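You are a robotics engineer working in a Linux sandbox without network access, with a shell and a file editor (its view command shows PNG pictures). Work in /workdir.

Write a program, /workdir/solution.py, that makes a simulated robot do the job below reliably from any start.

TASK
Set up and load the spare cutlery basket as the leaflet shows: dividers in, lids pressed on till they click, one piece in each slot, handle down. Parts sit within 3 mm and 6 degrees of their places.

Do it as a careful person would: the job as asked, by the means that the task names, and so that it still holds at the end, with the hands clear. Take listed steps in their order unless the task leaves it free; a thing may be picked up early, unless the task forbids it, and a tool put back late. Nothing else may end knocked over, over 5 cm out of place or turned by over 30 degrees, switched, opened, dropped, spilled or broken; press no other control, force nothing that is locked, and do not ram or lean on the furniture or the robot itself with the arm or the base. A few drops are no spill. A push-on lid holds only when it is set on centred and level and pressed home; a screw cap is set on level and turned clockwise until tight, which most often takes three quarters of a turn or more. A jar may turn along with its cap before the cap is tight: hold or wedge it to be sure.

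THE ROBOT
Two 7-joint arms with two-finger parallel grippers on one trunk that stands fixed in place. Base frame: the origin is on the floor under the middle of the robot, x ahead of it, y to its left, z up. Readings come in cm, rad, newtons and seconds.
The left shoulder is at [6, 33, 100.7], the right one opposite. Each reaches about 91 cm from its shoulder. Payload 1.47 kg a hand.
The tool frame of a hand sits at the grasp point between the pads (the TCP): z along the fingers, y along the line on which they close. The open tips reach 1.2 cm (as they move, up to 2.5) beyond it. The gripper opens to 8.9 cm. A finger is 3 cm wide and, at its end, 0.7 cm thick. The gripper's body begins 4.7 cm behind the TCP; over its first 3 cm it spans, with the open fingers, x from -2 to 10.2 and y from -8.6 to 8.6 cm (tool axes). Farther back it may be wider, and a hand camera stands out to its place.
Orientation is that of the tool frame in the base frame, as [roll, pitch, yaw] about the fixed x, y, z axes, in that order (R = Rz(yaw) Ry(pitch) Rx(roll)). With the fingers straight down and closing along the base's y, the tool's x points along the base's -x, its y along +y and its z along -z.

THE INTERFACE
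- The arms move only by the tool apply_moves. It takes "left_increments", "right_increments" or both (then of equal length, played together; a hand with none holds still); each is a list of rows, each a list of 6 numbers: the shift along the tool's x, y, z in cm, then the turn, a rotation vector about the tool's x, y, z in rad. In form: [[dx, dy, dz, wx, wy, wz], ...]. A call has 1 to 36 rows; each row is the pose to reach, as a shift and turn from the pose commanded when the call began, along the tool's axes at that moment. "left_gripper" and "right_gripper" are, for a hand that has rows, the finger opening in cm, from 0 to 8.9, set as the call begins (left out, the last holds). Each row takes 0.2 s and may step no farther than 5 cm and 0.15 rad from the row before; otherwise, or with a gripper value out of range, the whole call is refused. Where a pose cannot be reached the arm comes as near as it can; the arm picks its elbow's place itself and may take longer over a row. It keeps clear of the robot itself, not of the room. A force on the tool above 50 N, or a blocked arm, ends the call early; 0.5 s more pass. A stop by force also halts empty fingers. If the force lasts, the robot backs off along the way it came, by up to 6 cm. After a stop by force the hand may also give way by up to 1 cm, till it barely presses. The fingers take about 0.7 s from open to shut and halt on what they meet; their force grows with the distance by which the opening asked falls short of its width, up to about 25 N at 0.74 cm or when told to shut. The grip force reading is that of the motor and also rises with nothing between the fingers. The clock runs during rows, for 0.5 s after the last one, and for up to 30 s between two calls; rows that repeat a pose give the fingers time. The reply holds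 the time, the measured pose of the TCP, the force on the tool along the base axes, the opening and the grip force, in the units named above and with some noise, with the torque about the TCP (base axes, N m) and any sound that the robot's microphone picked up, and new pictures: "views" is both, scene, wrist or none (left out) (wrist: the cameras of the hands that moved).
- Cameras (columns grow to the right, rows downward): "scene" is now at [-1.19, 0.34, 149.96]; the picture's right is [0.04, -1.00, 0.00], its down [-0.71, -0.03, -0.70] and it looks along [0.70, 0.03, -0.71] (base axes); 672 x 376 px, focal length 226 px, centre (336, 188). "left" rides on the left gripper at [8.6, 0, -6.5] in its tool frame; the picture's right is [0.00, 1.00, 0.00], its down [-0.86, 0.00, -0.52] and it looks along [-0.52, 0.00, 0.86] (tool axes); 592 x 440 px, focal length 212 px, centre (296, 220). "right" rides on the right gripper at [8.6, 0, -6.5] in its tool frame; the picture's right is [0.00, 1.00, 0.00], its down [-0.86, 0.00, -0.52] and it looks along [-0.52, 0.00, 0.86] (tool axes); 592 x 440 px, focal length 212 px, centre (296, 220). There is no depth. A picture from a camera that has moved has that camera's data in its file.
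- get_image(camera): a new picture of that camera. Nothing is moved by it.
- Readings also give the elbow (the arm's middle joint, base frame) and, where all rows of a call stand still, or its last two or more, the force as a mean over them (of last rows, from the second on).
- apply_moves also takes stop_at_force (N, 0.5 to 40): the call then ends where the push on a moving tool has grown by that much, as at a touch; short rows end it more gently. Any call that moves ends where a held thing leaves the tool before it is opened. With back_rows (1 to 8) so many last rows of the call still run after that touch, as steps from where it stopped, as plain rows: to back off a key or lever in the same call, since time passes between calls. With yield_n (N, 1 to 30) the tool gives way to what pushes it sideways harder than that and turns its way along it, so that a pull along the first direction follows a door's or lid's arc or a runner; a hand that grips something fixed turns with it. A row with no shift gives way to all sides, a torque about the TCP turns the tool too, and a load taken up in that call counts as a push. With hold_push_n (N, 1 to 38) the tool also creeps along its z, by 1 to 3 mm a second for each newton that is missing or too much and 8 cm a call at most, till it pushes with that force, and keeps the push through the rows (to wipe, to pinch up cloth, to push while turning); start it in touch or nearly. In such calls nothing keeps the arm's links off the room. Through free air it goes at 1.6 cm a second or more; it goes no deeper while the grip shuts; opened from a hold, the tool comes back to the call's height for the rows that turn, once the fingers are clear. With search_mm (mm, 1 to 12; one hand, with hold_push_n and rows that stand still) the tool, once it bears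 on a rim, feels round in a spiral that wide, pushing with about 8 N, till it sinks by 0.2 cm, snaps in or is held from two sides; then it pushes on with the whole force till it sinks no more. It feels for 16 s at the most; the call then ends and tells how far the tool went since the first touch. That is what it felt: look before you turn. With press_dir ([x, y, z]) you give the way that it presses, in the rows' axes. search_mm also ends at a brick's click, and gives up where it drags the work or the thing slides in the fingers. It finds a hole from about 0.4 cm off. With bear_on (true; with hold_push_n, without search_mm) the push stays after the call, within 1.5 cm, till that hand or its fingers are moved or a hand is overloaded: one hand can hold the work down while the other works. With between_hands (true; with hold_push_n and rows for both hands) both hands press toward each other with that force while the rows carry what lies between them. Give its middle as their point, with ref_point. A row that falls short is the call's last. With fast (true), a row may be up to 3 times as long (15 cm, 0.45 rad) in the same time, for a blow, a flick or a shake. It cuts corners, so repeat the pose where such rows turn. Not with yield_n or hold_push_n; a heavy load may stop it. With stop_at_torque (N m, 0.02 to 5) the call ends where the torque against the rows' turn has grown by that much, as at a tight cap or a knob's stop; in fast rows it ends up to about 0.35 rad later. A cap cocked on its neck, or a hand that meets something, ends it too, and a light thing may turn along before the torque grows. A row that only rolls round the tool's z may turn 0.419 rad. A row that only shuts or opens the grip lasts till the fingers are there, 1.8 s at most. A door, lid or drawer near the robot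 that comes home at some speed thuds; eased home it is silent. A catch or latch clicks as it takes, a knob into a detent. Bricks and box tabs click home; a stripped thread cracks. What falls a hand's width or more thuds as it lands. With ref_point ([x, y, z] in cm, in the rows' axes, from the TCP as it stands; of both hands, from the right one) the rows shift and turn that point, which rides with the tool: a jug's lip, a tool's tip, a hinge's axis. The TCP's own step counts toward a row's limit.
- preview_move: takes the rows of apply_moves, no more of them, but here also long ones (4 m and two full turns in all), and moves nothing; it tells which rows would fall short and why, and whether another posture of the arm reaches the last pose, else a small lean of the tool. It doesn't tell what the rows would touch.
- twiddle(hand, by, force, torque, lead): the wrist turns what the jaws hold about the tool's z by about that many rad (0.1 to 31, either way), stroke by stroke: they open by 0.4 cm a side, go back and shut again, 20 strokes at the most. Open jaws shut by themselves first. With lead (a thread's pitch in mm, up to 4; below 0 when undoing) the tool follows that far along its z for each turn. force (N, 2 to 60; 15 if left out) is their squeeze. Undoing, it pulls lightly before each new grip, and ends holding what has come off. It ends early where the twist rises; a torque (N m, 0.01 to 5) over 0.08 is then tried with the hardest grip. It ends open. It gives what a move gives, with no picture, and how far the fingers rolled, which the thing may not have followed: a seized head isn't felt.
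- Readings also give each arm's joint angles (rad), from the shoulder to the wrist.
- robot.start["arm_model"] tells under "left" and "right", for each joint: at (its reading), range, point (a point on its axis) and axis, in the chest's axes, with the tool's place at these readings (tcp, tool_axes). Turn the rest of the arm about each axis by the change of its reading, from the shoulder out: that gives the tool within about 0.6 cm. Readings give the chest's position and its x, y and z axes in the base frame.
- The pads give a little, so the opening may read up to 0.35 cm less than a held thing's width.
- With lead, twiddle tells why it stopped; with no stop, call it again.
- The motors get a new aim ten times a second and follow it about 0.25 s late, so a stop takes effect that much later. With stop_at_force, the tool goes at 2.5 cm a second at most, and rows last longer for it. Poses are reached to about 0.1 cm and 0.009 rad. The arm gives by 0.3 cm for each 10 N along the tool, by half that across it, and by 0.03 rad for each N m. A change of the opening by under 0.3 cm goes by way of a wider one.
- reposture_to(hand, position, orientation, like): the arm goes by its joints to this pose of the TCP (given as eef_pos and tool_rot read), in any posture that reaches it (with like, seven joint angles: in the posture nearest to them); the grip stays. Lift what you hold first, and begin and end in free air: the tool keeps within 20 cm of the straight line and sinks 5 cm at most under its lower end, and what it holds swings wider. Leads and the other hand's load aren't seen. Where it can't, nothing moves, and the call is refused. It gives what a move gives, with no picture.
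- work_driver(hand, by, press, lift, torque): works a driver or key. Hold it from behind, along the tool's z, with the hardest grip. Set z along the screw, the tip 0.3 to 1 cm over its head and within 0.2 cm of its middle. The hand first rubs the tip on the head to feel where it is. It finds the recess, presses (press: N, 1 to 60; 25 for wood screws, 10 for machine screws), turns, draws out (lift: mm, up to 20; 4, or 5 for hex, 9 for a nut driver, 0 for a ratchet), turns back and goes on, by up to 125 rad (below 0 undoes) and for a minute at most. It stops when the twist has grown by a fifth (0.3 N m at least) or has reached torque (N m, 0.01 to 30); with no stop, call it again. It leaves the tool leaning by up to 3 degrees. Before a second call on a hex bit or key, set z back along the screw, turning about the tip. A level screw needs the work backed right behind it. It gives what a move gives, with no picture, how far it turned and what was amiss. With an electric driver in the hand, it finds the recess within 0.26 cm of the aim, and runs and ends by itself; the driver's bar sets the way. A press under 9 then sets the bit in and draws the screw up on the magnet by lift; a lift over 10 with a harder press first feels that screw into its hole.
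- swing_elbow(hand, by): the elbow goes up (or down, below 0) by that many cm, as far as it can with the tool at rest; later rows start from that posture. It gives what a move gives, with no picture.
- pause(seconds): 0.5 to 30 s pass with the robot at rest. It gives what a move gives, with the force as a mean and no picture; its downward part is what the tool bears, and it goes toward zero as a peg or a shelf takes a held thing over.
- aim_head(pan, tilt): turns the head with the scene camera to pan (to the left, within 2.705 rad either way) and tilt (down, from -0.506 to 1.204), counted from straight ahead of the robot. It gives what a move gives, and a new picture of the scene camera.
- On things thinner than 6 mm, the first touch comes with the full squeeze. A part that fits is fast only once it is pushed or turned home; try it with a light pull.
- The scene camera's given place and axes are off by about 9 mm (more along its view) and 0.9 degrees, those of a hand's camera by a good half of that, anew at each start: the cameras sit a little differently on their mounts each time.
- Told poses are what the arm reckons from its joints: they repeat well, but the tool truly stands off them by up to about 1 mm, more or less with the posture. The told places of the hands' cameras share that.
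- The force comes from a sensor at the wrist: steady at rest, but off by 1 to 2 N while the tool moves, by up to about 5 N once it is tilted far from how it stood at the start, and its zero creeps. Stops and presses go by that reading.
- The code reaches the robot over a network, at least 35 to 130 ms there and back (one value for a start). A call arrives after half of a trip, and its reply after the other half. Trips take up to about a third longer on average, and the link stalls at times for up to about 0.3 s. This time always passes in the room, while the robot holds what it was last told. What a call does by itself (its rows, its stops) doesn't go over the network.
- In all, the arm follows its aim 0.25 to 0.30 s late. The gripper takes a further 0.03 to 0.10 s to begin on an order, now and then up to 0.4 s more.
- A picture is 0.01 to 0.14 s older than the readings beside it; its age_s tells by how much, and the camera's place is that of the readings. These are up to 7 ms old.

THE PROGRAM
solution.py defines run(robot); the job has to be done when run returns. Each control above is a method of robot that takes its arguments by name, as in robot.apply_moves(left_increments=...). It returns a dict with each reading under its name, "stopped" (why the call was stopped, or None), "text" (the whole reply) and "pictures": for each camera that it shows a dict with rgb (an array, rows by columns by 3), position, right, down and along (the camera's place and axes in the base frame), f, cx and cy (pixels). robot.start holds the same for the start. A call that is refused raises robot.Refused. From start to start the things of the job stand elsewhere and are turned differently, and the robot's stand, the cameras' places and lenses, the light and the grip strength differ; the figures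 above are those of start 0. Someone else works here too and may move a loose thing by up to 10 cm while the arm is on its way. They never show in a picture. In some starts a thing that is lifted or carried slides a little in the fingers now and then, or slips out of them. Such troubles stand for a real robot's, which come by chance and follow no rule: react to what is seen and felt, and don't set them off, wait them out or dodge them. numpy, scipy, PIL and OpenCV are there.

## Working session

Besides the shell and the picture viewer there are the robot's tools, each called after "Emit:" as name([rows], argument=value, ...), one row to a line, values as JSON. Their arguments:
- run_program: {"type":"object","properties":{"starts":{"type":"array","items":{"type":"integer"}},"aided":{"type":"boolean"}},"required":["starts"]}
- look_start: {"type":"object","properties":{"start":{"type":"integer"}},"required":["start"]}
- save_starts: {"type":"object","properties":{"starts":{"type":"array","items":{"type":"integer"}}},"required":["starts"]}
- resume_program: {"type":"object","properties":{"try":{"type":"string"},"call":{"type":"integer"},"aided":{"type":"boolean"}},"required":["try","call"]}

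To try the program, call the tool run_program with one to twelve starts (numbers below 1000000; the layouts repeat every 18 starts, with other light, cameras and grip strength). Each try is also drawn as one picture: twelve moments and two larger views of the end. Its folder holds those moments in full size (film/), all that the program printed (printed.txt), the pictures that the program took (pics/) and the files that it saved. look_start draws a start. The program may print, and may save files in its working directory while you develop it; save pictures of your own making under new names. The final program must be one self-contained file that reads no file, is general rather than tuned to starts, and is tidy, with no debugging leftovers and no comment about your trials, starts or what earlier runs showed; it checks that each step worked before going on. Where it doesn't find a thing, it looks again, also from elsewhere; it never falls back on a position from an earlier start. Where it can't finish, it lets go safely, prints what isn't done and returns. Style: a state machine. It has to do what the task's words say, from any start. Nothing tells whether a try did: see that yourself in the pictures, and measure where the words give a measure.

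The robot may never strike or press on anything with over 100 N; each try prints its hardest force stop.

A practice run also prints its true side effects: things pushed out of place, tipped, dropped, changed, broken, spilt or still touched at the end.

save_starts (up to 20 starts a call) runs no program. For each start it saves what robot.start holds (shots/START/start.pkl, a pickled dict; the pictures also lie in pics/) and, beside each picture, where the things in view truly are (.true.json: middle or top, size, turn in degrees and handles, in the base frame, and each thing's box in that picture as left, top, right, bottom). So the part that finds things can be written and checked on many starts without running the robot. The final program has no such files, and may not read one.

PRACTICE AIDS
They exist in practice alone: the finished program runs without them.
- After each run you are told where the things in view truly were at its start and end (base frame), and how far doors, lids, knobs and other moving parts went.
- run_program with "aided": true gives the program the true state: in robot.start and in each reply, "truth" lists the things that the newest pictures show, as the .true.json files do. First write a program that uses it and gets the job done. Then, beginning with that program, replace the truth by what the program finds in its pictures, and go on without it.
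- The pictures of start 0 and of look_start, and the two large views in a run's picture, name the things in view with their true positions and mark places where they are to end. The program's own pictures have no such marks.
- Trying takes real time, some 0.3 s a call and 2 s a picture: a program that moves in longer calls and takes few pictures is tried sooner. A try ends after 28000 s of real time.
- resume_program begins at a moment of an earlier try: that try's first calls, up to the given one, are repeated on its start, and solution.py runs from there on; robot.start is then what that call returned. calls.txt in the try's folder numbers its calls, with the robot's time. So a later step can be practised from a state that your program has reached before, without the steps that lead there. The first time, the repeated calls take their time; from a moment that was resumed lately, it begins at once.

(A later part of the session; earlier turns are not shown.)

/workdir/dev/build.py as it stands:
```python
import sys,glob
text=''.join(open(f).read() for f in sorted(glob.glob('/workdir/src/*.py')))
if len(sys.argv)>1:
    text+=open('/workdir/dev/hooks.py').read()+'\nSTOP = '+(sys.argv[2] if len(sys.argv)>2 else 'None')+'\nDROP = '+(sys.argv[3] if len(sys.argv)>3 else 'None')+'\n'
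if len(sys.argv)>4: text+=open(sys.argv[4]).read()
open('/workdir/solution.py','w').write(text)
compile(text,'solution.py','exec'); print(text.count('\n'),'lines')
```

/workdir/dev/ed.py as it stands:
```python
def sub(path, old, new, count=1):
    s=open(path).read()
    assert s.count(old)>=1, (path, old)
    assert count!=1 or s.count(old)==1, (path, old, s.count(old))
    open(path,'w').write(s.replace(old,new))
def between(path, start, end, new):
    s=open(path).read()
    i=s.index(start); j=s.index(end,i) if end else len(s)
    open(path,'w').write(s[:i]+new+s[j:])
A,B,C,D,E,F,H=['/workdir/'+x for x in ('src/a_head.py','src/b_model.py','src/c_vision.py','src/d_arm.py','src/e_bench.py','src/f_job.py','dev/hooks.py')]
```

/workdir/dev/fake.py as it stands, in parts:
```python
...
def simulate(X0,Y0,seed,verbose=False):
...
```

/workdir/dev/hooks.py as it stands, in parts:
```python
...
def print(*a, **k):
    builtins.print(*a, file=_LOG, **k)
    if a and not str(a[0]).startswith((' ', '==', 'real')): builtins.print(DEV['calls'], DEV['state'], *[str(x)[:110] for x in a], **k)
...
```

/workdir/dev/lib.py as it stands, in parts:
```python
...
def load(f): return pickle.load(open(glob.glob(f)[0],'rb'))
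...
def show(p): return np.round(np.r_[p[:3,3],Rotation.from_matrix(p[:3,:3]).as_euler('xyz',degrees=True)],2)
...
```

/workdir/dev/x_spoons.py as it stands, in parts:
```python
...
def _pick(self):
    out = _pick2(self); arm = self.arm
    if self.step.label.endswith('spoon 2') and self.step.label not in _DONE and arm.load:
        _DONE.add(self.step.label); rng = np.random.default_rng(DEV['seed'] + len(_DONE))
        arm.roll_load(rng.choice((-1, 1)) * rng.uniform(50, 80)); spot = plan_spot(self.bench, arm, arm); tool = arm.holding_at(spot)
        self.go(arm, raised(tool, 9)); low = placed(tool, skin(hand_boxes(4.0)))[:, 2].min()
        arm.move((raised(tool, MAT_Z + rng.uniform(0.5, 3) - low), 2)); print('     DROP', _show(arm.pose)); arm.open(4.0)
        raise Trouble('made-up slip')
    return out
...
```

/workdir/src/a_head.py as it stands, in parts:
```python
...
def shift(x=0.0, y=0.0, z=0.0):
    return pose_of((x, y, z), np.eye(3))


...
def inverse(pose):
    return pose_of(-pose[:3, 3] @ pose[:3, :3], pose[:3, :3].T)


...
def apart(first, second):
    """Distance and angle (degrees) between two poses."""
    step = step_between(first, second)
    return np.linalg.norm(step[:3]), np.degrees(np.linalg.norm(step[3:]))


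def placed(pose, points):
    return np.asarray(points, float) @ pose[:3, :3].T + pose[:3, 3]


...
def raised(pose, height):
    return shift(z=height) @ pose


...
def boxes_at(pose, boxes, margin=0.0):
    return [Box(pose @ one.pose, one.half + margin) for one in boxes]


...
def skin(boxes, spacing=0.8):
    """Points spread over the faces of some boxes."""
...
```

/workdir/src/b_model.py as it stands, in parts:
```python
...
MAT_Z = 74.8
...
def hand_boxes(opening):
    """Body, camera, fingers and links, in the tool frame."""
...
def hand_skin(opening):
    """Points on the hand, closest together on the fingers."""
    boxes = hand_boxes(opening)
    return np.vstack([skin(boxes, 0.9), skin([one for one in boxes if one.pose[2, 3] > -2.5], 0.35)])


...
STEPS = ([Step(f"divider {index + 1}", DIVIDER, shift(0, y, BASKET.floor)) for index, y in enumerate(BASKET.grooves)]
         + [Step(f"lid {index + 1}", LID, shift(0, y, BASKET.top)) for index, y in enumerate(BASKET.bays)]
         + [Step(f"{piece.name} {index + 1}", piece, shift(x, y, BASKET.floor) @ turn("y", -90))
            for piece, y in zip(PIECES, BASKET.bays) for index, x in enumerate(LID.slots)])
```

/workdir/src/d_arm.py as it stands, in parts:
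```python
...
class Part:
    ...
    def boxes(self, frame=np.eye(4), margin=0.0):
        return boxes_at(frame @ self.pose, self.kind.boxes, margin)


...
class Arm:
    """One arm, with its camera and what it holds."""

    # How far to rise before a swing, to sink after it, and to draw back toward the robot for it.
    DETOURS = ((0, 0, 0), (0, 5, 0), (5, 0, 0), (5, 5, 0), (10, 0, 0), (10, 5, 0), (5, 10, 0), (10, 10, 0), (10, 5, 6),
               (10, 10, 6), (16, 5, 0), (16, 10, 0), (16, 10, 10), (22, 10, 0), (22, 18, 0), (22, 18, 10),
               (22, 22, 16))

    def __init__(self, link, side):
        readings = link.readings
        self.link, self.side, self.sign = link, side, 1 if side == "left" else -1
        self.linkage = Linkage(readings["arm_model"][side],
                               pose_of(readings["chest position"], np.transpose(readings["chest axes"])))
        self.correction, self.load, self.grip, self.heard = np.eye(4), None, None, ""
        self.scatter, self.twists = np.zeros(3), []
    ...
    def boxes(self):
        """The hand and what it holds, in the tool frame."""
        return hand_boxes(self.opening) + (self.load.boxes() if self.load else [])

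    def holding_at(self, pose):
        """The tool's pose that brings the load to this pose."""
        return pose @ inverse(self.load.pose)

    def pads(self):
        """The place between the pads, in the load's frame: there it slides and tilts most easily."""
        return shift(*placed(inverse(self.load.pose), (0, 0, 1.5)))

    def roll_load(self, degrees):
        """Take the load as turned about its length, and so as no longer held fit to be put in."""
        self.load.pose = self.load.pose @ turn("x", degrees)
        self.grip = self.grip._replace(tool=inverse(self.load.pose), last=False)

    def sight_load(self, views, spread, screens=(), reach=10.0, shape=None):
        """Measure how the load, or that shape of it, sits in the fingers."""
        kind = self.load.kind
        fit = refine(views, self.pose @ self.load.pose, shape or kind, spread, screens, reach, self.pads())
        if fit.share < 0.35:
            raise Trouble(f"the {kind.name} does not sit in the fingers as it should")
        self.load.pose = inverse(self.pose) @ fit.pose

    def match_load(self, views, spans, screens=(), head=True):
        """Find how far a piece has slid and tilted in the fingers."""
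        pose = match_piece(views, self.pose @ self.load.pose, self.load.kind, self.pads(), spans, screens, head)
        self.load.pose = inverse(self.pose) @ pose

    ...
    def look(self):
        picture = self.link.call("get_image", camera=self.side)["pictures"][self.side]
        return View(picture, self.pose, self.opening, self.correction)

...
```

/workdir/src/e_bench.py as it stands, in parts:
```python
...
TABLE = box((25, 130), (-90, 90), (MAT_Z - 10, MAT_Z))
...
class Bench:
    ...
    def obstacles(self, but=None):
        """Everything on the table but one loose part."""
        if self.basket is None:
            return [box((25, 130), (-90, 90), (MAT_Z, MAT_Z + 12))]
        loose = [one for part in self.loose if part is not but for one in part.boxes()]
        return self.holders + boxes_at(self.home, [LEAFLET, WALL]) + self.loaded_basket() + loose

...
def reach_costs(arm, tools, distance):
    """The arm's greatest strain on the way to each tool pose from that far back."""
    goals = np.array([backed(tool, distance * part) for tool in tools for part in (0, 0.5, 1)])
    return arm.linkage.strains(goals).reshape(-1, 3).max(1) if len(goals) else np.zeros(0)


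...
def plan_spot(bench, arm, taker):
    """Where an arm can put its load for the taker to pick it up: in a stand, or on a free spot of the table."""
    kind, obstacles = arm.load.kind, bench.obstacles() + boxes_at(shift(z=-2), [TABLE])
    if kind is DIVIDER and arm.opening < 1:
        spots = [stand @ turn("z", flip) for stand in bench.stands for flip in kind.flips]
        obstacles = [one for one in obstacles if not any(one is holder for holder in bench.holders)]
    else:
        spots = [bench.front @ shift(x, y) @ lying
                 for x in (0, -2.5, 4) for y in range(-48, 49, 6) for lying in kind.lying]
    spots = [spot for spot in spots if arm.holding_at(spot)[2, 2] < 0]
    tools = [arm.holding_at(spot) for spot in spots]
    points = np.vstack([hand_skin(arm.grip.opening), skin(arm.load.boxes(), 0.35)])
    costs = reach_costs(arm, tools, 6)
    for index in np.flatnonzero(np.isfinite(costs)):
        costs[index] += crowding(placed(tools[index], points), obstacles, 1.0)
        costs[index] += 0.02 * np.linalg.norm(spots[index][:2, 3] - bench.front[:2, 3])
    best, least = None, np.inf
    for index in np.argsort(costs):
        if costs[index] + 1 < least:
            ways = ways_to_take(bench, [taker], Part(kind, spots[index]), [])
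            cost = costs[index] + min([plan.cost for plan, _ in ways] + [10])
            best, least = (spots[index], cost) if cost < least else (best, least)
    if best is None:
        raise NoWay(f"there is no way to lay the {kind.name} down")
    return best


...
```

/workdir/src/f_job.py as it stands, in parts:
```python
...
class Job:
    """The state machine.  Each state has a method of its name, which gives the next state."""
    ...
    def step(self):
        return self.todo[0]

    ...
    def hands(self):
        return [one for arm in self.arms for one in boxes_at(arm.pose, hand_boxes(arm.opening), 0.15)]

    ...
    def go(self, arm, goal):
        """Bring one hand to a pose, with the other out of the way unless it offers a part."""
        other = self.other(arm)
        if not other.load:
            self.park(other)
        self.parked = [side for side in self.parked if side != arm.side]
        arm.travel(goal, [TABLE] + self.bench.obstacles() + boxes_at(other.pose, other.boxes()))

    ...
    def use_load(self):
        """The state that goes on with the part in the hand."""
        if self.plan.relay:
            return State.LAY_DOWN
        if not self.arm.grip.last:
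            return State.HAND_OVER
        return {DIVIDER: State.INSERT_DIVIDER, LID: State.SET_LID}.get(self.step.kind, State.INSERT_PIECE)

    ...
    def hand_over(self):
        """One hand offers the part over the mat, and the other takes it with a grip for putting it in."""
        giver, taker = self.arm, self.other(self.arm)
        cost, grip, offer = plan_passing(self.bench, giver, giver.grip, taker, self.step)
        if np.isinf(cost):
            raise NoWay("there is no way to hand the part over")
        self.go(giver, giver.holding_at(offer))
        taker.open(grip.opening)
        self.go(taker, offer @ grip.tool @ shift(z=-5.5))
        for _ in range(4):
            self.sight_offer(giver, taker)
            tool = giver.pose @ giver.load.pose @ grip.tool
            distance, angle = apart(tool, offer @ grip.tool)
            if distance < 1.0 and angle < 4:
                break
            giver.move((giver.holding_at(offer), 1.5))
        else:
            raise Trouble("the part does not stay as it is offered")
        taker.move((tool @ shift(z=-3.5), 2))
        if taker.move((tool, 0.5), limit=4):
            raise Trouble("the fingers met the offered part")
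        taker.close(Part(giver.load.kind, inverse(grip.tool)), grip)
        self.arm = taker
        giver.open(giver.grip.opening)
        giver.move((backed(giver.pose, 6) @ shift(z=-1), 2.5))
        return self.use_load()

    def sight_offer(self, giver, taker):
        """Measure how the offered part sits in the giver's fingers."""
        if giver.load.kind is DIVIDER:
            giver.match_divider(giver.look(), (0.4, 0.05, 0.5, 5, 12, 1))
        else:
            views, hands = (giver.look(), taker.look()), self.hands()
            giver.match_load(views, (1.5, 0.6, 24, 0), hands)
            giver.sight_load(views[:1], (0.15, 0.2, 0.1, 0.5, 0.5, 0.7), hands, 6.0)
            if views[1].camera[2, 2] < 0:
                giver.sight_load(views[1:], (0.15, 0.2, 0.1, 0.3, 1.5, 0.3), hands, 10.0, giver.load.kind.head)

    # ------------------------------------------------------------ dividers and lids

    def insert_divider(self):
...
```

```bash
cd /workdir && export OMP_NUM_THREADS=1 && cat > tmp/e30.py <<'EOF'
import sys; sys.path.insert(0,'dev')
from ed import *
sub(F,'''            views, hands = (giver.look(), taker.look()), self.hands()
            giver.match_load(views, (1.5, 0.6, 24, 0), hands)
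            giver.sight_load(views[:1], (0.15, 0.2, 0.1, 0.5, 0.5, 0.7), hands, 6.0)
            if views[1].camera[2, 2] < 0:
                giver.sight_load(views[1:], (0.15, 0.2, 0.1, 0.3, 1.5, 0.3), hands, 10.0, giver.load.kind.head)
''','''            views, hands = (giver.look(), taker.look()), self.hands()
            against_mat = views[1].camera[2, 2] < 0
            giver.match_load(views, (1.5, 0.6, 24, 0), hands, head=against_mat)
            giver.sight_load(views[:1], (0.15, 0.2, 0.1, 0.5, 0.5, 0.7), hands, 6.0)
            if against_mat:
                with suppress(Trouble):
                    giver.sight_load(views[1:], (0.15, 0.2, 0.1, 0.3, 1.5, 0.3), hands, 10.0, giver.load.kind.head)
''')
sub(F,'''        for _ in range(4):
            self.sight_offer(giver, taker)
            tool = giver.pose @ giver.load.pose @ grip.tool
            distance, angle = apart(tool, offer @ grip.tool)
            if distance < 1.0 and angle < 4:
''','''        for leeway in (1.0, 1.0, 1.4, 2.0):
            self.sight_offer(giver, taker)
            tool = giver.pose @ giver.load.pose @ grip.tool
            distance, angle = apart(tool, offer @ grip.tool)
            if distance < leeway and angle < 4 * leeway:
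''')
sub(D,'''               (22, 22, 16))''','''               (22, 22, 16), (3, 5, 6), (5, 10, 10))''')
sub(E,'''    kind, obstacles = arm.load.kind, bench.obstacles() + boxes_at(shift(z=-2), [TABLE])
''','''    kind, obstacles = arm.load.kind, bench.obstacles()
''')
sub(E,'''    tools = [arm.holding_at(spot) for spot in spots]
    points = np.vstack([hand_skin(arm.grip.opening), skin(arm.load.boxes(), 0.35)])
    costs = reach_costs(arm, tools, 6)
''','''    tools = [arm.setting_down(spot) for spot in spots]
    points = np.vstack([hand_skin(arm.grip.opening), skin(arm.load.boxes(), 0.35)])
    costs = reach_costs(arm, tools, 6) + [((tool @ arm.load.pose - spot)[2, 3]) ** 2 for tool, spot in zip(tools, spots)]
''')
sub(D,'''    def pads(self):''','''    def setting_down(self, spot):
        """The tool's pose that brings the load to a spot, or as near above it as the mat lets the hand come."""
        tool = self.holding_at(spot)
        return raised(tool, max(MAT_Z - placed(tool, skin(hand_boxes(self.opening), 99))[:, 2].min(), 0))

    def pads(self):''')
sub(F,'''        tool = arm.holding_at(spot)
        self.go(arm, raised(tool, 6))
        tool = raised(tool, max(MAT_Z - placed(tool, skin(hand_boxes(arm.opening)))[:, 2].min(), 0))
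''','''        tool = arm.setting_down(spot)
        self.go(arm, raised(tool, 6))
''')
EOF
python3 tmp/e30.py && python3 dev/build.py && awk 'length>120{print FILENAME": "FNR}' src/*.py
cat > tmp/fk2.py <<'EOF'
import sys; sys.path.insert(0,'dev')
import fake, lib
from lib import *
G=lib.__dict__
G['STEPS']=[s for s in STEPS if s.label in ('lid 2', 'lid 3','lid 4', 'soup spoon 1', 'cake fork 1', 'coffee spoon 1')]
ps=G['plan_spot']
def spy(bench,arm,taker):
    r=ps(bench,arm,taker); print('   spot',arm.side,taker.side,arm.load.kind.name,show(inverse(bench.front)@r),'drop %.2f'%(arm.setting_down(r)-arm.holding_at(r))[2,3]); return r
G['plan_spot']=spy
pick=Job.pick; done=set()
def p2(self):
    out=pick(self)
    if self.step.label=='cake fork 1' and id(self) not in done:
        done.add(id(self)); self.arm.roll_load(30); self.plan=self.plan._replace(relay=True); return self.use_load()
    return out
Job.pick=p2
keep=[]
for X0,Y0 in eval(sys.argv[1]): keep.append(fake.simulate(X0,Y0,1))
EOF
python3 tmp/fk2.py "[(63,-5.5),(43,-0.5)]" & python3 tmp/fk2.py "[(48,-15.5),(63,4.5)]"; wait
```

```text
2017 lines
src/e_bench.py: 213
   spot right left soup spoon [  0.    -2.5    0.45 180.     0.   -90.  ] drop 1.62
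   spot right left cake fork [ 0.   -1.6   0.45  0.    0.   90.  ] drop 1.04
   spot right left coffee spoon [ 0.   -1.4   0.45  0.    0.   90.  ] drop 0.54
   spot right left coffee spoon [  0.     1.4    0.45 180.     0.   -90.  ] drop 1.63
The basket is set up and loaded.
(63, -5.5, 1) t 525 calls 231 cpu 43 worst 1.0 l1(3.9) r0(3.3) r0(3.1) l1(4.3) l0(1.2) r0R(8.6) l2(4.1) r1R(8.5) l2(4.0) l0(0.6)
   spot right left soup spoon [  0.    -3.5    0.45 180.     0.    90.  ] drop 1.60
   spot right left cake fork [ 0.   -1.6   0.45  0.    0.   90.  ] drop 1.04
   spot right left coffee spoon [ 0.   -1.4   0.45  0.    0.   90.  ] drop 0.54
   spot right left coffee spoon [  0.    -1.4    0.45 180.     0.    90.  ] drop 1.63
The basket is set up and loaded.
(48, -15.5, 1) t 563 calls 239 cpu 43 worst 1.4 r0(3.0) r0(3.1) r0(3.2) l1(3.6) l2(0.7) r0(6.2) l2(3.7) r1R(8.7) l2(3.9) l3(2.1)
   spot right left soup spoon [  0.    -2.5    0.45 180.     0.   -90.  ] drop 1.60
   spot left right cake fork [ -2.5    7.6    0.45   0.     0.   -90.  ] drop 1.04
   spot left right coffee spoon [  0.    -1.4    0.45 180.     0.    90.  ] drop 1.63
The basket is set up and loaded.
(43, -0.5, 1) t 529 calls 227 cpu 41 worst 0.7 r0(3.0) r0(3.1) l0(3.0) l1(3.7) r0(0.5) l0(3.8) r0(3.5) r1(3.7) l0(0.5)
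   spot left right soup spoon [  0.    -2.5    0.45   0.     0.   -90.  ] drop 0.54
   spot left right soup spoon [  0.     2.5    0.45 180.     0.    90.  ] drop 1.62
   spot right left cake fork [ 0.   -1.6   0.45  0.    0.   90.  ] drop 1.04
   spot right left coffee spoon [ 0.   -1.4   0.45  0.    0.   90.  ] drop 0.54
   spot right left coffee spoon [  0.     1.4    0.45 180.     0.   -90.  ] drop 1.66
The basket is set up and loaded.
(63, 4.5, 1) t 549 calls 237 cpu 43 worst 0.4 l0(3.1) l0(3.2) r0(3.1) l1R(9.0) r2(4.2) r0(1.1) r0(5.0) r0(4.7) r1R(8.7) l2(3.9) l0(0.9)
```

```bash
cd /workdir && export OMP_NUM_THREADS=1 && cat > tmp/e31.py <<'EOF'
import sys; sys.path.insert(0,'dev')
from ed import *
sub(E,'''    costs = reach_costs(arm, tools, 6) + [((tool @ arm.load.pose - spot)[2, 3]) ** 2 for tool, spot in zip(tools, spots)]
''','''    costs = reach_costs(arm, tools, 6) + [(tool @ arm.load.pose - spot)[2, 3] ** 2 for tool, spot in zip(tools, spots)]
''')
EOF
python3 tmp/e31.py && python3 dev/build.py dev None None && awk 'length>120{print FILENAME": "FNR}' src/*.py; cp -r src tmp/src_021; df -h . | tail -1; du -sh runs
```

```text
2189 lines
/dev/vda        252G  8.5G   73G  11% /
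6.9G	runs
```

Emit:
run_program(starts=[72,73,74,75,76,77,78,79,80,81,82,83])

```text
start 72: the program crashed; ended at 485 s after 231 calls; force stops 0; side effects: cb dinner fork0 is still touched; picture: runs/021_start72/film.png
truly, at the start (base frame, cm): basket divider middle [63.0, -0.3, 78.4], turned -90.0 degrees; basket divider middle [63.0, -5.5, 78.4], turned -90.0 degrees; basket divider middle [63.0, -10.7, 78.4], turned -90.0 degrees; dinner fork middle [78.3, 36.0, 76.2], turned -90.0 degrees; dinner fork middle [78.3, 31.6, 76.2], turned -90.0 degrees; dinner fork middle [78.3, 27.2, 76.2], turned -90.0 degrees; soup spoon middle [78.0, 22.4, 76.1], turned -90.0 degrees; soup spoon middle [78.0, 17.3, 76.1], turned -90.0 degrees; soup spoon middle [78.0, 12.2, 76.1], turned -90.0 degrees; cake fork middle [76.1, -23.8, 76.2], turned -90.0 degrees; cake fork middle [76.1, -28.2, 76.2], turned -90.0 degrees; cake fork middle [76.1, -32.6, 76.2], turned -90.0 degrees; coffee spoon middle [75.9, -37.1, 76.2], turned -90.0 degrees; coffee spoon middle [75.9, -41.5, 76.2], turned -90.0 degrees; coffee spoon middle [75.9, -45.9, 76.2], turned -90.0 degrees; slotted lid middle [60.2, 40.5, 75.7], turned -130.0 degrees
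truly, at the end (base frame, cm): basket divider middle [79.5, -6.9, 78.8], turned -91.0 degrees; basket divider middle [79.5, -12.9, 78.8], turned -90.0 degrees; dinner fork middle [63.2, -19.4, 81.7], turned -1.0 degrees; dinner fork middle [78.3, 31.6, 76.2], turned -90.0 degrees; dinner fork middle [78.3, 27.2, 76.2], turned -90.0 degrees; soup spoon middle [78.0, 12.2, 76.1], turned -90.0 degrees; cake fork middle [76.1, -23.8, 76.2], turned -90.0 degrees; cake fork middle [76.1, -28.2, 76.2], turned -90.0 degrees; cake fork middle [76.1, -32.6, 76.2], turned -90.0 degrees; coffee spoon middle [75.9, -37.1, 76.2], turned -90.0 degrees; coffee spoon middle [75.9, -41.5, 76.2], turned -90.0 degrees; coffee spoon middle [75.9, -45.9, 76.2], turned -90.0 degrees; slotted lid middle [79.5, 2.1, 83.7], turned -90.0 degrees; slotted lid middle [79.4, -3.9, 83.7], turned -90.0 degrees; slotted lid middle [79.4, -9.9, 83.7], turned -90.0 degrees; slotted lid middle [79.4, -15.9, 83.8], turned -90.0 degrees
149 press_lid lid 2: the right arm was stopped: stopped in row 3 (right hand): the held thing left the tool; the commanded p
Traceback (most recent call last):
  File "solution.py", line 2185, in run
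    job.run(state)
    ~~~~~~~^^^^^^^
  File "solution.py", line 1555, in run
    state = getattr(self, state.name.lower())()
  File "solution.py", line 2154, in wrapped
    out = method(self)
  File "solution.py", line 1811, in hand_over
    self.sight_offer(giver, taker)
    ~~~~~~~~~~~~~~~~^^^^^^^^^^^^^^
  File "solution.py", line 1835, in sight_offer
    giver.match_load(views, (1.5, 0.6, 24, 0), hands, head=against_mat)
    ~~~~~~~~~~~~~~~~^^^^^^^^^^^^^^^^^^^^^^^^^^^^^^^^^^^^^^^^^^^^^^^^^^^
  File "solution.py", line 1139, in match_load
    pose = match_piece(views, self.pose @ self.load.pose, self.load.kind, self.pads(), spans, screens, head)
  File "solution.py", line 2110, in match_piece
    out = _match(views, pose, piece, pivot, *a, **k); d = step_between(pose @ pivot, out @ pivot)
  File "solution.py", line 666, in match_piece
    for tint, edges in handle + [("grey", piece.head.rim)] * head:
                                ~~~~~~~~~~~~~~~~~~~~~~~~~~~^~~~~~
TypeError: can't multiply sequence by non-int of type 'numpy.bool'

start 73: the program crashed; ended at 405 s after 194 calls; force stops 0; side effects: cb dinner fork0 is still touched; picture: runs/021_start73/film.png
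truly, at the start (base frame, cm): basket divider middle [53.0, 4.7, 78.4], turned -90.0 degrees; basket divider middle [53.0, -0.5, 78.4], turned -90.0 degrees; basket divider middle [53.0, -5.7, 78.4], turned -90.0 degrees; dinner fork middle [68.3, 41.0, 76.2], turned -90.0 degrees; dinner fork middle [68.3, 36.6, 76.2], turned -90.0 degrees; dinner fork middle [68.3, 32.2, 76.2], turned -90.0 degrees; soup spoon middle [68.0, 27.4, 76.1], turned -90.0 degrees; soup spoon middle [68.0, 22.3, 76.1], turned -90.0 degrees; soup spoon middle [68.0, 17.2, 76.1], turned -90.0 degrees; cake fork middle [66.1, -18.8, 76.2], turned -90.0 degrees; cake fork middle [66.1, -23.2, 76.2], turned -90.0 degrees; cake fork middle [66.1, -27.6, 76.2], turned -90.0 degrees; coffee spoon middle [65.9, -32.1, 76.2], turned -90.0 degrees; coffee spoon middle [65.9, -36.5, 76.2], turned -90.0 degrees; coffee spoon middle [65.9, -40.9, 76.2], turned -90.0 degrees; slotted lid middle [50.5, 35.0, 75.9], turned 3.0 degrees
truly, at the end (base frame, cm): basket divider middle [69.5, 3.6, 78.8], turned -90.0 degrees; basket divider middle [69.5, -2.4, 78.8], turned -90.0 degrees; basket divider middle [69.5, -8.4, 78.8], turned -90.0 degrees; dinner fork middle [53.1, -13.3, 81.5], turned 180.0 degrees; dinner fork middle [68.3, 36.6, 76.2], turned -90.0 degrees; dinner fork middle [68.3, 32.2, 76.2], turned -90.0 degrees; soup spoon middle [68.0, 27.4, 76.1], turned -90.0 degrees; soup spoon middle [68.0, 22.3, 76.1], turned -90.0 degrees; soup spoon middle [68.0, 17.2, 76.1], turned -90.0 degrees; cake fork middle [66.1, -18.8, 76.2], turned -90.0 degrees; cake fork middle [66.1, -23.2, 76.2], turned -90.0 degrees; cake fork middle [66.1, -27.6, 76.2], turned -90.0 degrees; coffee spoon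 middle [65.9, -32.1, 76.2], turned -90.0 degrees; slotted lid middle [69.4, 6.6, 83.7], turned -90.0 degrees; slotted lid middle [69.4, 0.6, 83.7], turned 90.0 degrees; slotted lid middle [69.4, -5.4, 83.7], turned 90.0 degrees
Traceback (most recent call last):
  File "solution.py", line 2185, in run
    job.run(state)
    ~~~~~~~^^^^^^^
  File "solution.py", line 1555, in run
    state = getattr(self, state.name.lower())()
  File "solution.py", line 2154, in wrapped
    out = method(self)
  File "solution.py", line 1811, in hand_over
    self.sight_offer(giver, taker)
    ~~~~~~~~~~~~~~~~^^^^^^^^^^^^^^
  File "solution.py", line 1835, in sight_offer
    giver.match_load(views, (1.5, 0.6, 24, 0), hands, head=against_mat)
    ~~~~~~~~~~~~~~~~^^^^^^^^^^^^^^^^^^^^^^^^^^^^^^^^^^^^^^^^^^^^^^^^^^^
  File "solution.py", line 1139, in match_load
    pose = match_piece(views, self.pose @ self.load.pose, self.load.kind, self.pads(), spans, screens, head)
  File "solution.py", line 2110, in match_piece
    out = _match(views, pose, piece, pivot, *a, **k); d = step_between(pose @ pivot, out @ pivot)
  File "solution.py", line 666, in match_piece
    for tint, edges in handle + [("grey", piece.head.rim)] * head:
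                                ~~~~~~~~~~~~~~~~~~~~~~~~~~~^~~~~~
TypeError: can't multiply sequence by non-int of type 'numpy.bool'

start 74: the program crashed; ended at 389 s after 197 calls; force stops 0; side effects: cb dinner fork0 is still touched; picture: runs/021_start74/film.png
truly, at the start (base frame, cm): basket divider middle [48.0, 9.7, 78.4], turned -90.0 degrees; basket divider middle [48.0, 4.5, 78.4], turned -90.0 degrees; basket divider middle [48.0, -0.7, 78.4], turned -90.0 degrees; dinner fork middle [63.3, 46.0, 76.2], turned -90.0 degrees; dinner fork middle [63.3, 41.6, 76.2], turned -90.0 degrees; dinner fork middle [63.3, 37.2, 76.2], turned -90.0 degrees; soup spoon middle [63.0, 32.4, 76.1], turned -90.0 degrees; soup spoon middle [63.0, 27.3, 76.1], turned -90.0 degrees; soup spoon middle [63.0, 22.2, 76.1], turned -90.0 degrees; cake fork middle [61.1, -13.8, 76.2], turned -90.0 degrees; cake fork middle [61.1, -18.2, 76.2], turned -90.0 degrees; cake fork middle [61.1, -22.6, 76.2], turned -90.0 degrees; coffee spoon middle [60.9, -27.1, 76.2], turned -90.0 degrees; coffee spoon middle [60.9, -31.5, 76.2], turned -90.0 degrees; coffee spoon middle [60.9, -35.9, 76.2], turned -90.0 degrees; slotted lid middle [45.1, 49.3, 75.9], turned 159.0 degrees
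truly, at the end (base frame, cm): basket divider middle [64.3, 8.4, 78.8], turned -90.0 degrees; basket divider middle [64.3, 2.4, 78.8], turned -90.0 degrees; basket divider middle [64.4, -3.5, 78.8], turned -90.0 degrees; dinner fork middle [48.0, -8.3, 81.9], turned -180.0 degrees; dinner fork middle [63.3, 41.6, 76.2], turned -90.0 degrees; dinner fork middle [63.3, 37.2, 76.2], turned -90.0 degrees; soup spoon middle [63.0, 32.4, 76.1], turned -90.0 degrees; soup spoon middle [63.0, 27.3, 76.1], turned -90.0 degrees; soup spoon middle [63.0, 22.2, 76.1], turned -90.0 degrees; cake fork middle [61.1, -13.8, 76.2], turned -90.0 degrees; cake fork middle [61.1, -18.2, 76.2], turned -90.0 degrees; cake fork middle [61.1, -22.6, 76.2], turned -90.0 degrees; coffee spoon middle [60.9, -27.1, 76.2], turned -90.0 degrees; coffee spoon middle [60.9, -31.5, 76.2], turned -90.0 degrees; slotted lid middle [64.3, 11.5, 83.7], turned 90.0 degrees; slotted lid middle [64.3, 5.5, 83.7], turned -90.0 degrees
Traceback (most recent call last):
  File "solution.py", line 2185, in run
    job.run(state)
    ~~~~~~~^^^^^^^
  File "solution.py", line 1555, in run
    state = getattr(self, state.name.lower())()
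  File "solution.py", line 2154, in wrapped
    out = method(self)
  File "solution.py", line 1811, in hand_over
    self.sight_offer(giver, taker)
    ~~~~~~~~~~~~~~~~^^^^^^^^^^^^^^
  File "solution.py", line 1835, in sight_offer
    giver.match_load(views, (1.5, 0.6, 24, 0), hands, head=against_mat)
    ~~~~~~~~~~~~~~~~^^^^^^^^^^^^^^^^^^^^^^^^^^^^^^^^^^^^^^^^^^^^^^^^^^^
  File "solution.py", line 1139, in match_load
    pose = match_piece(views, self.pose @ self.load.pose, self.load.kind, self.pads(), spans, screens, head)
  File "solution.py", line 2110, in match_piece
    out = _match(views, pose, piece, pivot, *a, **k); d = step_between(pose @ pivot, out @ pivot)
  File "solution.py", line 666, in match_piece
    for tint, edges in handle + [("grey", piece.head.rim)] * head:
                                ~~~~~~~~~~~~~~~~~~~~~~~~~~~^~~~~~
TypeError: can't multiply sequence by non-int of type 'numpy.bool'

start 75: the program crashed; ended at 444 s after 223 calls; force stops 0; side effects: cb dinner fork0 is still touched; picture: runs/021_start75/film.png
truly, at the start (base frame, cm): basket divider middle [48.0, -5.3, 78.4], turned -90.0 degrees; basket divider middle [48.0, -10.5, 78.4], turned -90.0 degrees; basket divider middle [48.0, -15.7, 78.4], turned -90.0 degrees; dinner fork middle [63.3, 31.0, 76.2], turned -90.0 degrees; dinner fork middle [63.3, 26.6, 76.2], turned -90.0 degrees; dinner fork middle [63.3, 22.2, 76.2], turned -90.0 degrees; soup spoon middle [63.0, 17.4, 76.1], turned -90.0 degrees; soup spoon middle [63.0, 12.3, 76.1], turned -90.0 degrees; soup spoon middle [63.0, 7.2, 76.1], turned -90.0 degrees; cake fork middle [61.1, -28.8, 76.2], turned -90.0 degrees; cake fork middle [61.1, -33.2, 76.2], turned -90.0 degrees; cake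 fork middle [61.1, -37.6, 76.2], turned -90.0 degrees; coffee spoon middle [60.9, -42.1, 76.2], turned -90.0 degrees; coffee spoon middle [60.9, -46.5, 76.2], turned -90.0 degrees; coffee spoon middle [60.9, -50.9, 76.2], turned -90.0 degrees; slotted lid middle [45.5, 25.0, 75.9], turned 3.0 degrees
truly, at the end (base frame, cm): basket divider middle [64.3, -6.4, 78.8], turned -90.0 degrees; basket divider middle [64.4, -12.3, 78.8], turned -90.0 degrees; basket divider middle [64.4, -18.3, 78.8], turned -90.0 degrees; dinner fork middle [47.7, -23.4, 81.6], turned 180.0 degrees; dinner fork middle [63.3, 26.6, 76.2], turned -90.0 degrees; dinner fork middle [63.3, 22.2, 76.2], turned -90.0 degrees; soup spoon middle [63.0, 17.4, 76.1], turned -90.0 degrees; soup spoon middle [63.0, 12.3, 76.1], turned -90.0 degrees; soup spoon middle [63.0, 7.2, 76.1], turned -90.0 degrees; cake fork middle [61.1, -28.8, 76.2], turned -90.0 degrees; cake fork middle [61.1, -33.2, 76.2], turned -90.0 degrees; cake fork middle [61.1, -37.6, 76.2], turned -90.0 degrees; coffee spoon middle [60.9, -42.1, 76.2], turned -90.0 degrees; coffee spoon middle [60.9, -46.5, 76.2], turned -90.0 degrees; slotted lid middle [64.3, -3.3, 83.7], turned -90.0 degrees; slotted lid middle [64.3, -9.3, 83.7], turned 90.0 degrees
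147 pick lid 3: the fingers did not get hold of the lid
Traceback (most recent call last):
  File "solution.py", line 2185, in run
    job.run(state)
    ~~~~~~~^^^^^^^
  File "solution.py", line 1555, in run
    state = getattr(self, state.name.lower())()
  File "solution.py", line 2154, in wrapped
    out = method(self)
  File "solution.py", line 1811, in hand_over
    self.sight_offer(giver, taker)
    ~~~~~~~~~~~~~~~~^^^^^^^^^^^^^^
  File "solution.py", line 1835, in sight_offer
    giver.match_load(views, (1.5, 0.6, 24, 0), hands, head=against_mat)
    ~~~~~~~~~~~~~~~~^^^^^^^^^^^^^^^^^^^^^^^^^^^^^^^^^^^^^^^^^^^^^^^^^^^
  File "solution.py", line 1139, in match_load
    pose = match_piece(views, self.pose @ self.load.pose, self.load.kind, self.pads(), spans, screens, head)
  File "solution.py", line 2110, in match_piece
    out = _match(views, pose, piece, pivot, *a, **k); d = step_between(pose @ pivot, out @ pivot)
  File "solution.py", line 666, in match_piece
    for tint, edges in handle + [("grey", piece.head.rim)] * head:
                                ~~~~~~~~~~~~~~~~~~~~~~~~~~~^~~~~~
TypeError: can't multiply sequence by non-int of type 'numpy.bool'

start 76: the program crashed; ended at 449 s after 217 calls; force stops 0; side effects: cb dinner fork0 is still touched; picture: runs/021_start76/film.png
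truly, at the start (base frame, cm): basket divider middle [63.0, -0.3, 78.4], turned -90.0 degrees; basket divider middle [63.0, -5.5, 78.4], turned -90.0 degrees; basket divider middle [63.0, -10.7, 78.4], turned -90.0 degrees; dinner fork middle [78.3, 36.0, 76.2], turned -90.0 degrees; dinner fork middle [78.3, 31.6, 76.2], turned -90.0 degrees; dinner fork middle [78.3, 27.2, 76.2], turned -90.0 degrees; soup spoon middle [78.0, 22.4, 76.1], turned -90.0 degrees; soup spoon middle [78.0, 17.3, 76.1], turned -90.0 degrees; soup spoon middle [78.0, 12.2, 76.1], turned -90.0 degrees; cake fork middle [76.1, -23.8, 76.2], turned -90.0 degrees; cake fork middle [76.1, -28.2, 76.2], turned -90.0 degrees; cake fork middle [76.1, -32.6, 76.2], turned -90.0 degrees; coffee spoon middle [75.9, -37.1, 76.2], turned -90.0 degrees; coffee spoon middle [75.9, -41.5, 76.2], turned -90.0 degrees; coffee spoon middle [75.9, -45.9, 76.2], turned -90.0 degrees; slotted lid middle [61.9, 37.8, 75.9], turned 161.0 degrees
truly, at the end (base frame, cm): basket divider middle [79.5, -1.3, 78.8], turned -90.0 degrees; basket divider middle [79.5, -7.3, 78.8], turned -90.0 degrees; dinner fork middle [63.1, 7.3, 81.5], turned 0.0 degrees; dinner fork middle [78.3, 31.6, 76.2], turned -90.0 degrees; dinner fork middle [78.3, 27.2, 76.2], turned -90.0 degrees; soup spoon middle [78.0, 22.4, 76.1], turned -90.0 degrees; soup spoon middle [78.0, 17.3, 76.1], turned -90.0 degrees; soup spoon middle [78.0, 12.2, 76.1], turned -90.0 degrees; cake fork middle [76.1, -23.8, 76.2], turned -90.0 degrees; cake fork middle [76.1, -28.2, 76.2], turned -90.0 degrees; cake fork middle [76.1, -32.6, 76.2], turned -90.0 degrees; coffee spoon middle [75.9, -37.1, 76.2], turned -90.0 degrees; coffee spoon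 middle [75.9, -41.5, 76.2], turned -90.0 degrees; coffee spoon middle [75.9, -45.9, 76.2], turned -90.0 degrees; slotted lid middle [79.4, 1.7, 83.7], turned 90.0 degrees; slotted lid middle [79.5, -4.3, 83.7], turned 90.0 degrees
Traceback (most recent call last):
  File "solution.py", line 2185, in run
    job.run(state)
    ~~~~~~~^^^^^^^
  File "solution.py", line 1555, in run
    state = getattr(self, state.name.lower())()
  File "solution.py", line 2154, in wrapped
    out = method(self)
  File "solution.py", line 1811, in hand_over
    self.sight_offer(giver, taker)
    ~~~~~~~~~~~~~~~~^^^^^^^^^^^^^^
  File "solution.py", line 1835, in sight_offer
    giver.match_load(views, (1.5, 0.6, 24, 0), hands, head=against_mat)
    ~~~~~~~~~~~~~~~~^^^^^^^^^^^^^^^^^^^^^^^^^^^^^^^^^^^^^^^^^^^^^^^^^^^
  File "solution.py", line 1139, in match_load
    pose = match_piece(views, self.pose @ self.load.pose, self.load.kind, self.pads(), spans, screens, head)
  File "solution.py", line 2110, in match_piece
    out = _match(views, pose, piece, pivot, *a, **k); d = step_between(pose @ pivot, out @ pivot)
  File "solution.py", line 666, in match_piece
    for tint, edges in handle + [("grey", piece.head.rim)] * head:
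                                ~~~~~~~~~~~~~~~~~~~~~~~~~~~^~~~~~
TypeError: can't multiply sequence by non-int of type 'numpy.bool'

start 77: the program crashed; ended at 396 s after 200 calls; force stops 0; side effects: cb dinner fork0 is still touched; picture: runs/021_start77/film.png
truly, at the start (base frame, cm): basket divider middle [48.0, 9.7, 78.4], turned -90.0 degrees; basket divider middle [48.0, 4.5, 78.4], turned -90.0 degrees; basket divider middle [48.0, -0.7, 78.4], turned -90.0 degrees; dinner fork middle [63.3, 46.0, 76.2], turned -90.0 degrees; dinner fork middle [63.3, 41.6, 76.2], turned -90.0 degrees; dinner fork middle [63.3, 37.2, 76.2], turned -90.0 degrees; soup spoon middle [63.0, 32.4, 76.1], turned -90.0 degrees; soup spoon middle [63.0, 27.3, 76.1], turned -90.0 degrees; soup spoon middle [63.0, 22.2, 76.1], turned -90.0 degrees; cake fork middle [61.1, -13.8, 76.2], turned -90.0 degrees; cake fork middle [61.1, -18.2, 76.2], turned -90.0 degrees; cake fork middle [61.1, -22.6, 76.2], turned -90.0 degrees; coffee spoon middle [60.9, -27.1, 76.2], turned -90.0 degrees; coffee spoon middle [60.9, -31.5, 76.2], turned -90.0 degrees; coffee spoon middle [60.9, -35.9, 76.2], turned -90.0 degrees; slotted lid middle [43.2, 48.1, 75.9], turned 180.0 degrees
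truly, at the end (base frame, cm): basket divider middle [64.3, 8.3, 78.8], turned -90.0 degrees; basket divider middle [64.2, 2.3, 78.8], turned -90.0 degrees; basket divider middle [64.4, -3.7, 78.8], turned -90.0 degrees; dinner fork middle [48.0, -8.3, 81.5], turned 180.0 degrees; dinner fork middle [63.3, 41.6, 76.2], turned -90.0 degrees; dinner fork middle [63.3, 37.2, 76.2], turned -90.0 degrees; soup spoon middle [63.0, 32.4, 76.1], turned -90.0 degrees; soup spoon middle [63.0, 27.3, 76.1], turned -90.0 degrees; soup spoon middle [63.0, 22.2, 76.1], turned -90.0 degrees; cake fork middle [61.1, -13.8, 76.2], turned -90.0 degrees; cake fork middle [61.1, -18.2, 76.2], turned -90.0 degrees; cake fork middle [61.1, -22.6, 76.2], turned -90.0 degrees; coffee spoon middle [60.9, -27.1, 76.2], turned -90.0 degrees; coffee spoon middle [60.9, -31.5, 76.2], turned -90.0 degrees; slotted lid middle [64.3, 11.3, 83.7], turned -90.0 degrees; slotted lid middle [64.4, 5.3, 83.8], turned -90.0 degrees
Traceback (most recent call last):
  File "solution.py", line 2185, in run
    job.run(state)
    ~~~~~~~^^^^^^^
  File "solution.py", line 1555, in run
    state = getattr(self, state.name.lower())()
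  File "solution.py", line 2154, in wrapped
    out = method(self)
  File "solution.py", line 1811, in hand_over
    self.sight_offer(giver, taker)
    ~~~~~~~~~~~~~~~~^^^^^^^^^^^^^^
  File "solution.py", line 1835, in sight_offer
    giver.match_load(views, (1.5, 0.6, 24, 0), hands, head=against_mat)
    ~~~~~~~~~~~~~~~~^^^^^^^^^^^^^^^^^^^^^^^^^^^^^^^^^^^^^^^^^^^^^^^^^^^
  File "solution.py", line 1139, in match_load
    pose = match_piece(views, self.pose @ self.load.pose, self.load.kind, self.pads(), spans, screens, head)
  File "solution.py", line 2110, in match_piece
    out = _match(views, pose, piece, pivot, *a, **k); d = step_between(pose @ pivot, out @ pivot)
  File "solution.py", line 666, in match_piece
    for tint, edges in handle + [("grey", piece.head.rim)] * head:
                                ~~~~~~~~~~~~~~~~~~~~~~~~~~~^~~~~~
TypeError: can't multiply sequence by non-int of type 'numpy.bool'

start 78: the program crashed; ended at 390 s after 198 calls; force stops 0; side effects: cb dinner fork0 is still touched; picture: runs/021_start78/film.png
truly, at the start (base frame, cm): basket divider middle [43.0, -0.3, 78.4], turned -90.0 degrees; basket divider middle [43.0, -5.5, 78.4], turned -90.0 degrees; basket divider middle [43.0, -10.7, 78.4], turned -90.0 degrees; dinner fork middle [58.3, 36.0, 76.2], turned -90.0 degrees; dinner fork middle [58.3, 31.6, 76.2], turned -90.0 degrees; dinner fork middle [58.3, 27.2, 76.2], turned -90.0 degrees; soup spoon middle [58.0, 22.4, 76.1], turned -90.0 degrees; soup spoon middle [58.0, 17.3, 76.1], turned -90.0 degrees; soup spoon middle [58.0, 12.2, 76.1], turned -90.0 degrees; cake fork middle [56.1, -23.8, 76.2], turned -90.0 degrees; cake fork middle [56.1, -28.2, 76.2], turned -90.0 degrees; cake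 fork middle [56.1, -32.6, 76.2], turned -90.0 degrees; coffee spoon middle [55.9, -37.1, 76.2], turned -90.0 degrees; coffee spoon middle [55.9, -41.5, 76.2], turned -90.0 degrees; coffee spoon middle [55.9, -45.9, 76.2], turned -90.0 degrees; slotted lid middle [42.8, 36.3, 75.9], turned 12.0 degrees
truly, at the end (base frame, cm): basket divider middle [59.2, -1.0, 78.8], turned -90.0 degrees; basket divider middle [59.3, -7.0, 78.8], turned -90.0 degrees; basket divider middle [59.2, -13.0, 78.8], turned -90.0 degrees; dinner fork middle [43.2, -18.0, 81.6], turned -180.0 degrees; dinner fork middle [58.3, 31.6, 76.2], turned -90.0 degrees; dinner fork middle [58.3, 27.2, 76.2], turned -90.0 degrees; soup spoon middle [58.0, 22.4, 76.1], turned -90.0 degrees; soup spoon middle [58.0, 17.3, 76.1], turned -90.0 degrees; soup spoon middle [58.0, 12.2, 76.1], turned -90.0 degrees; cake fork middle [56.1, -23.8, 76.2], turned -90.0 degrees; cake fork middle [56.1, -28.2, 76.2], turned -90.0 degrees; cake fork middle [56.1, -32.6, 76.2], turned -90.0 degrees; coffee spoon middle [55.9, -37.1, 76.2], turned -90.0 degrees; coffee spoon middle [55.9, -41.5, 76.2], turned -90.0 degrees; slotted lid middle [59.2, 2.0, 83.7], turned -90.0 degrees; slotted lid middle [59.3, -4.0, 83.7], turned -90.0 degrees
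Traceback (most recent call last):
  File "solution.py", line 2185, in run
    job.run(state)
    ~~~~~~~^^^^^^^
  File "solution.py", line 1555, in run
    state = getattr(self, state.name.lower())()
  File "solution.py", line 2154, in wrapped
    out = method(self)
  File "solution.py", line 1811, in hand_over
    self.sight_offer(giver, taker)
    ~~~~~~~~~~~~~~~~^^^^^^^^^^^^^^
  File "solution.py", line 1835, in sight_offer
    giver.match_load(views, (1.5, 0.6, 24, 0), hands, head=against_mat)
    ~~~~~~~~~~~~~~~~^^^^^^^^^^^^^^^^^^^^^^^^^^^^^^^^^^^^^^^^^^^^^^^^^^^
  File "solution.py", line 1139, in match_load
    pose = match_piece(views, self.pose @ self.load.pose, self.load.kind, self.pads(), spans, screens, head)
  File "solution.py", line 2110, in match_piece
    out = _match(views, pose, piece, pivot, *a, **k); d = step_between(pose @ pivot, out @ pivot)
  File "solution.py", line 666, in match_piece
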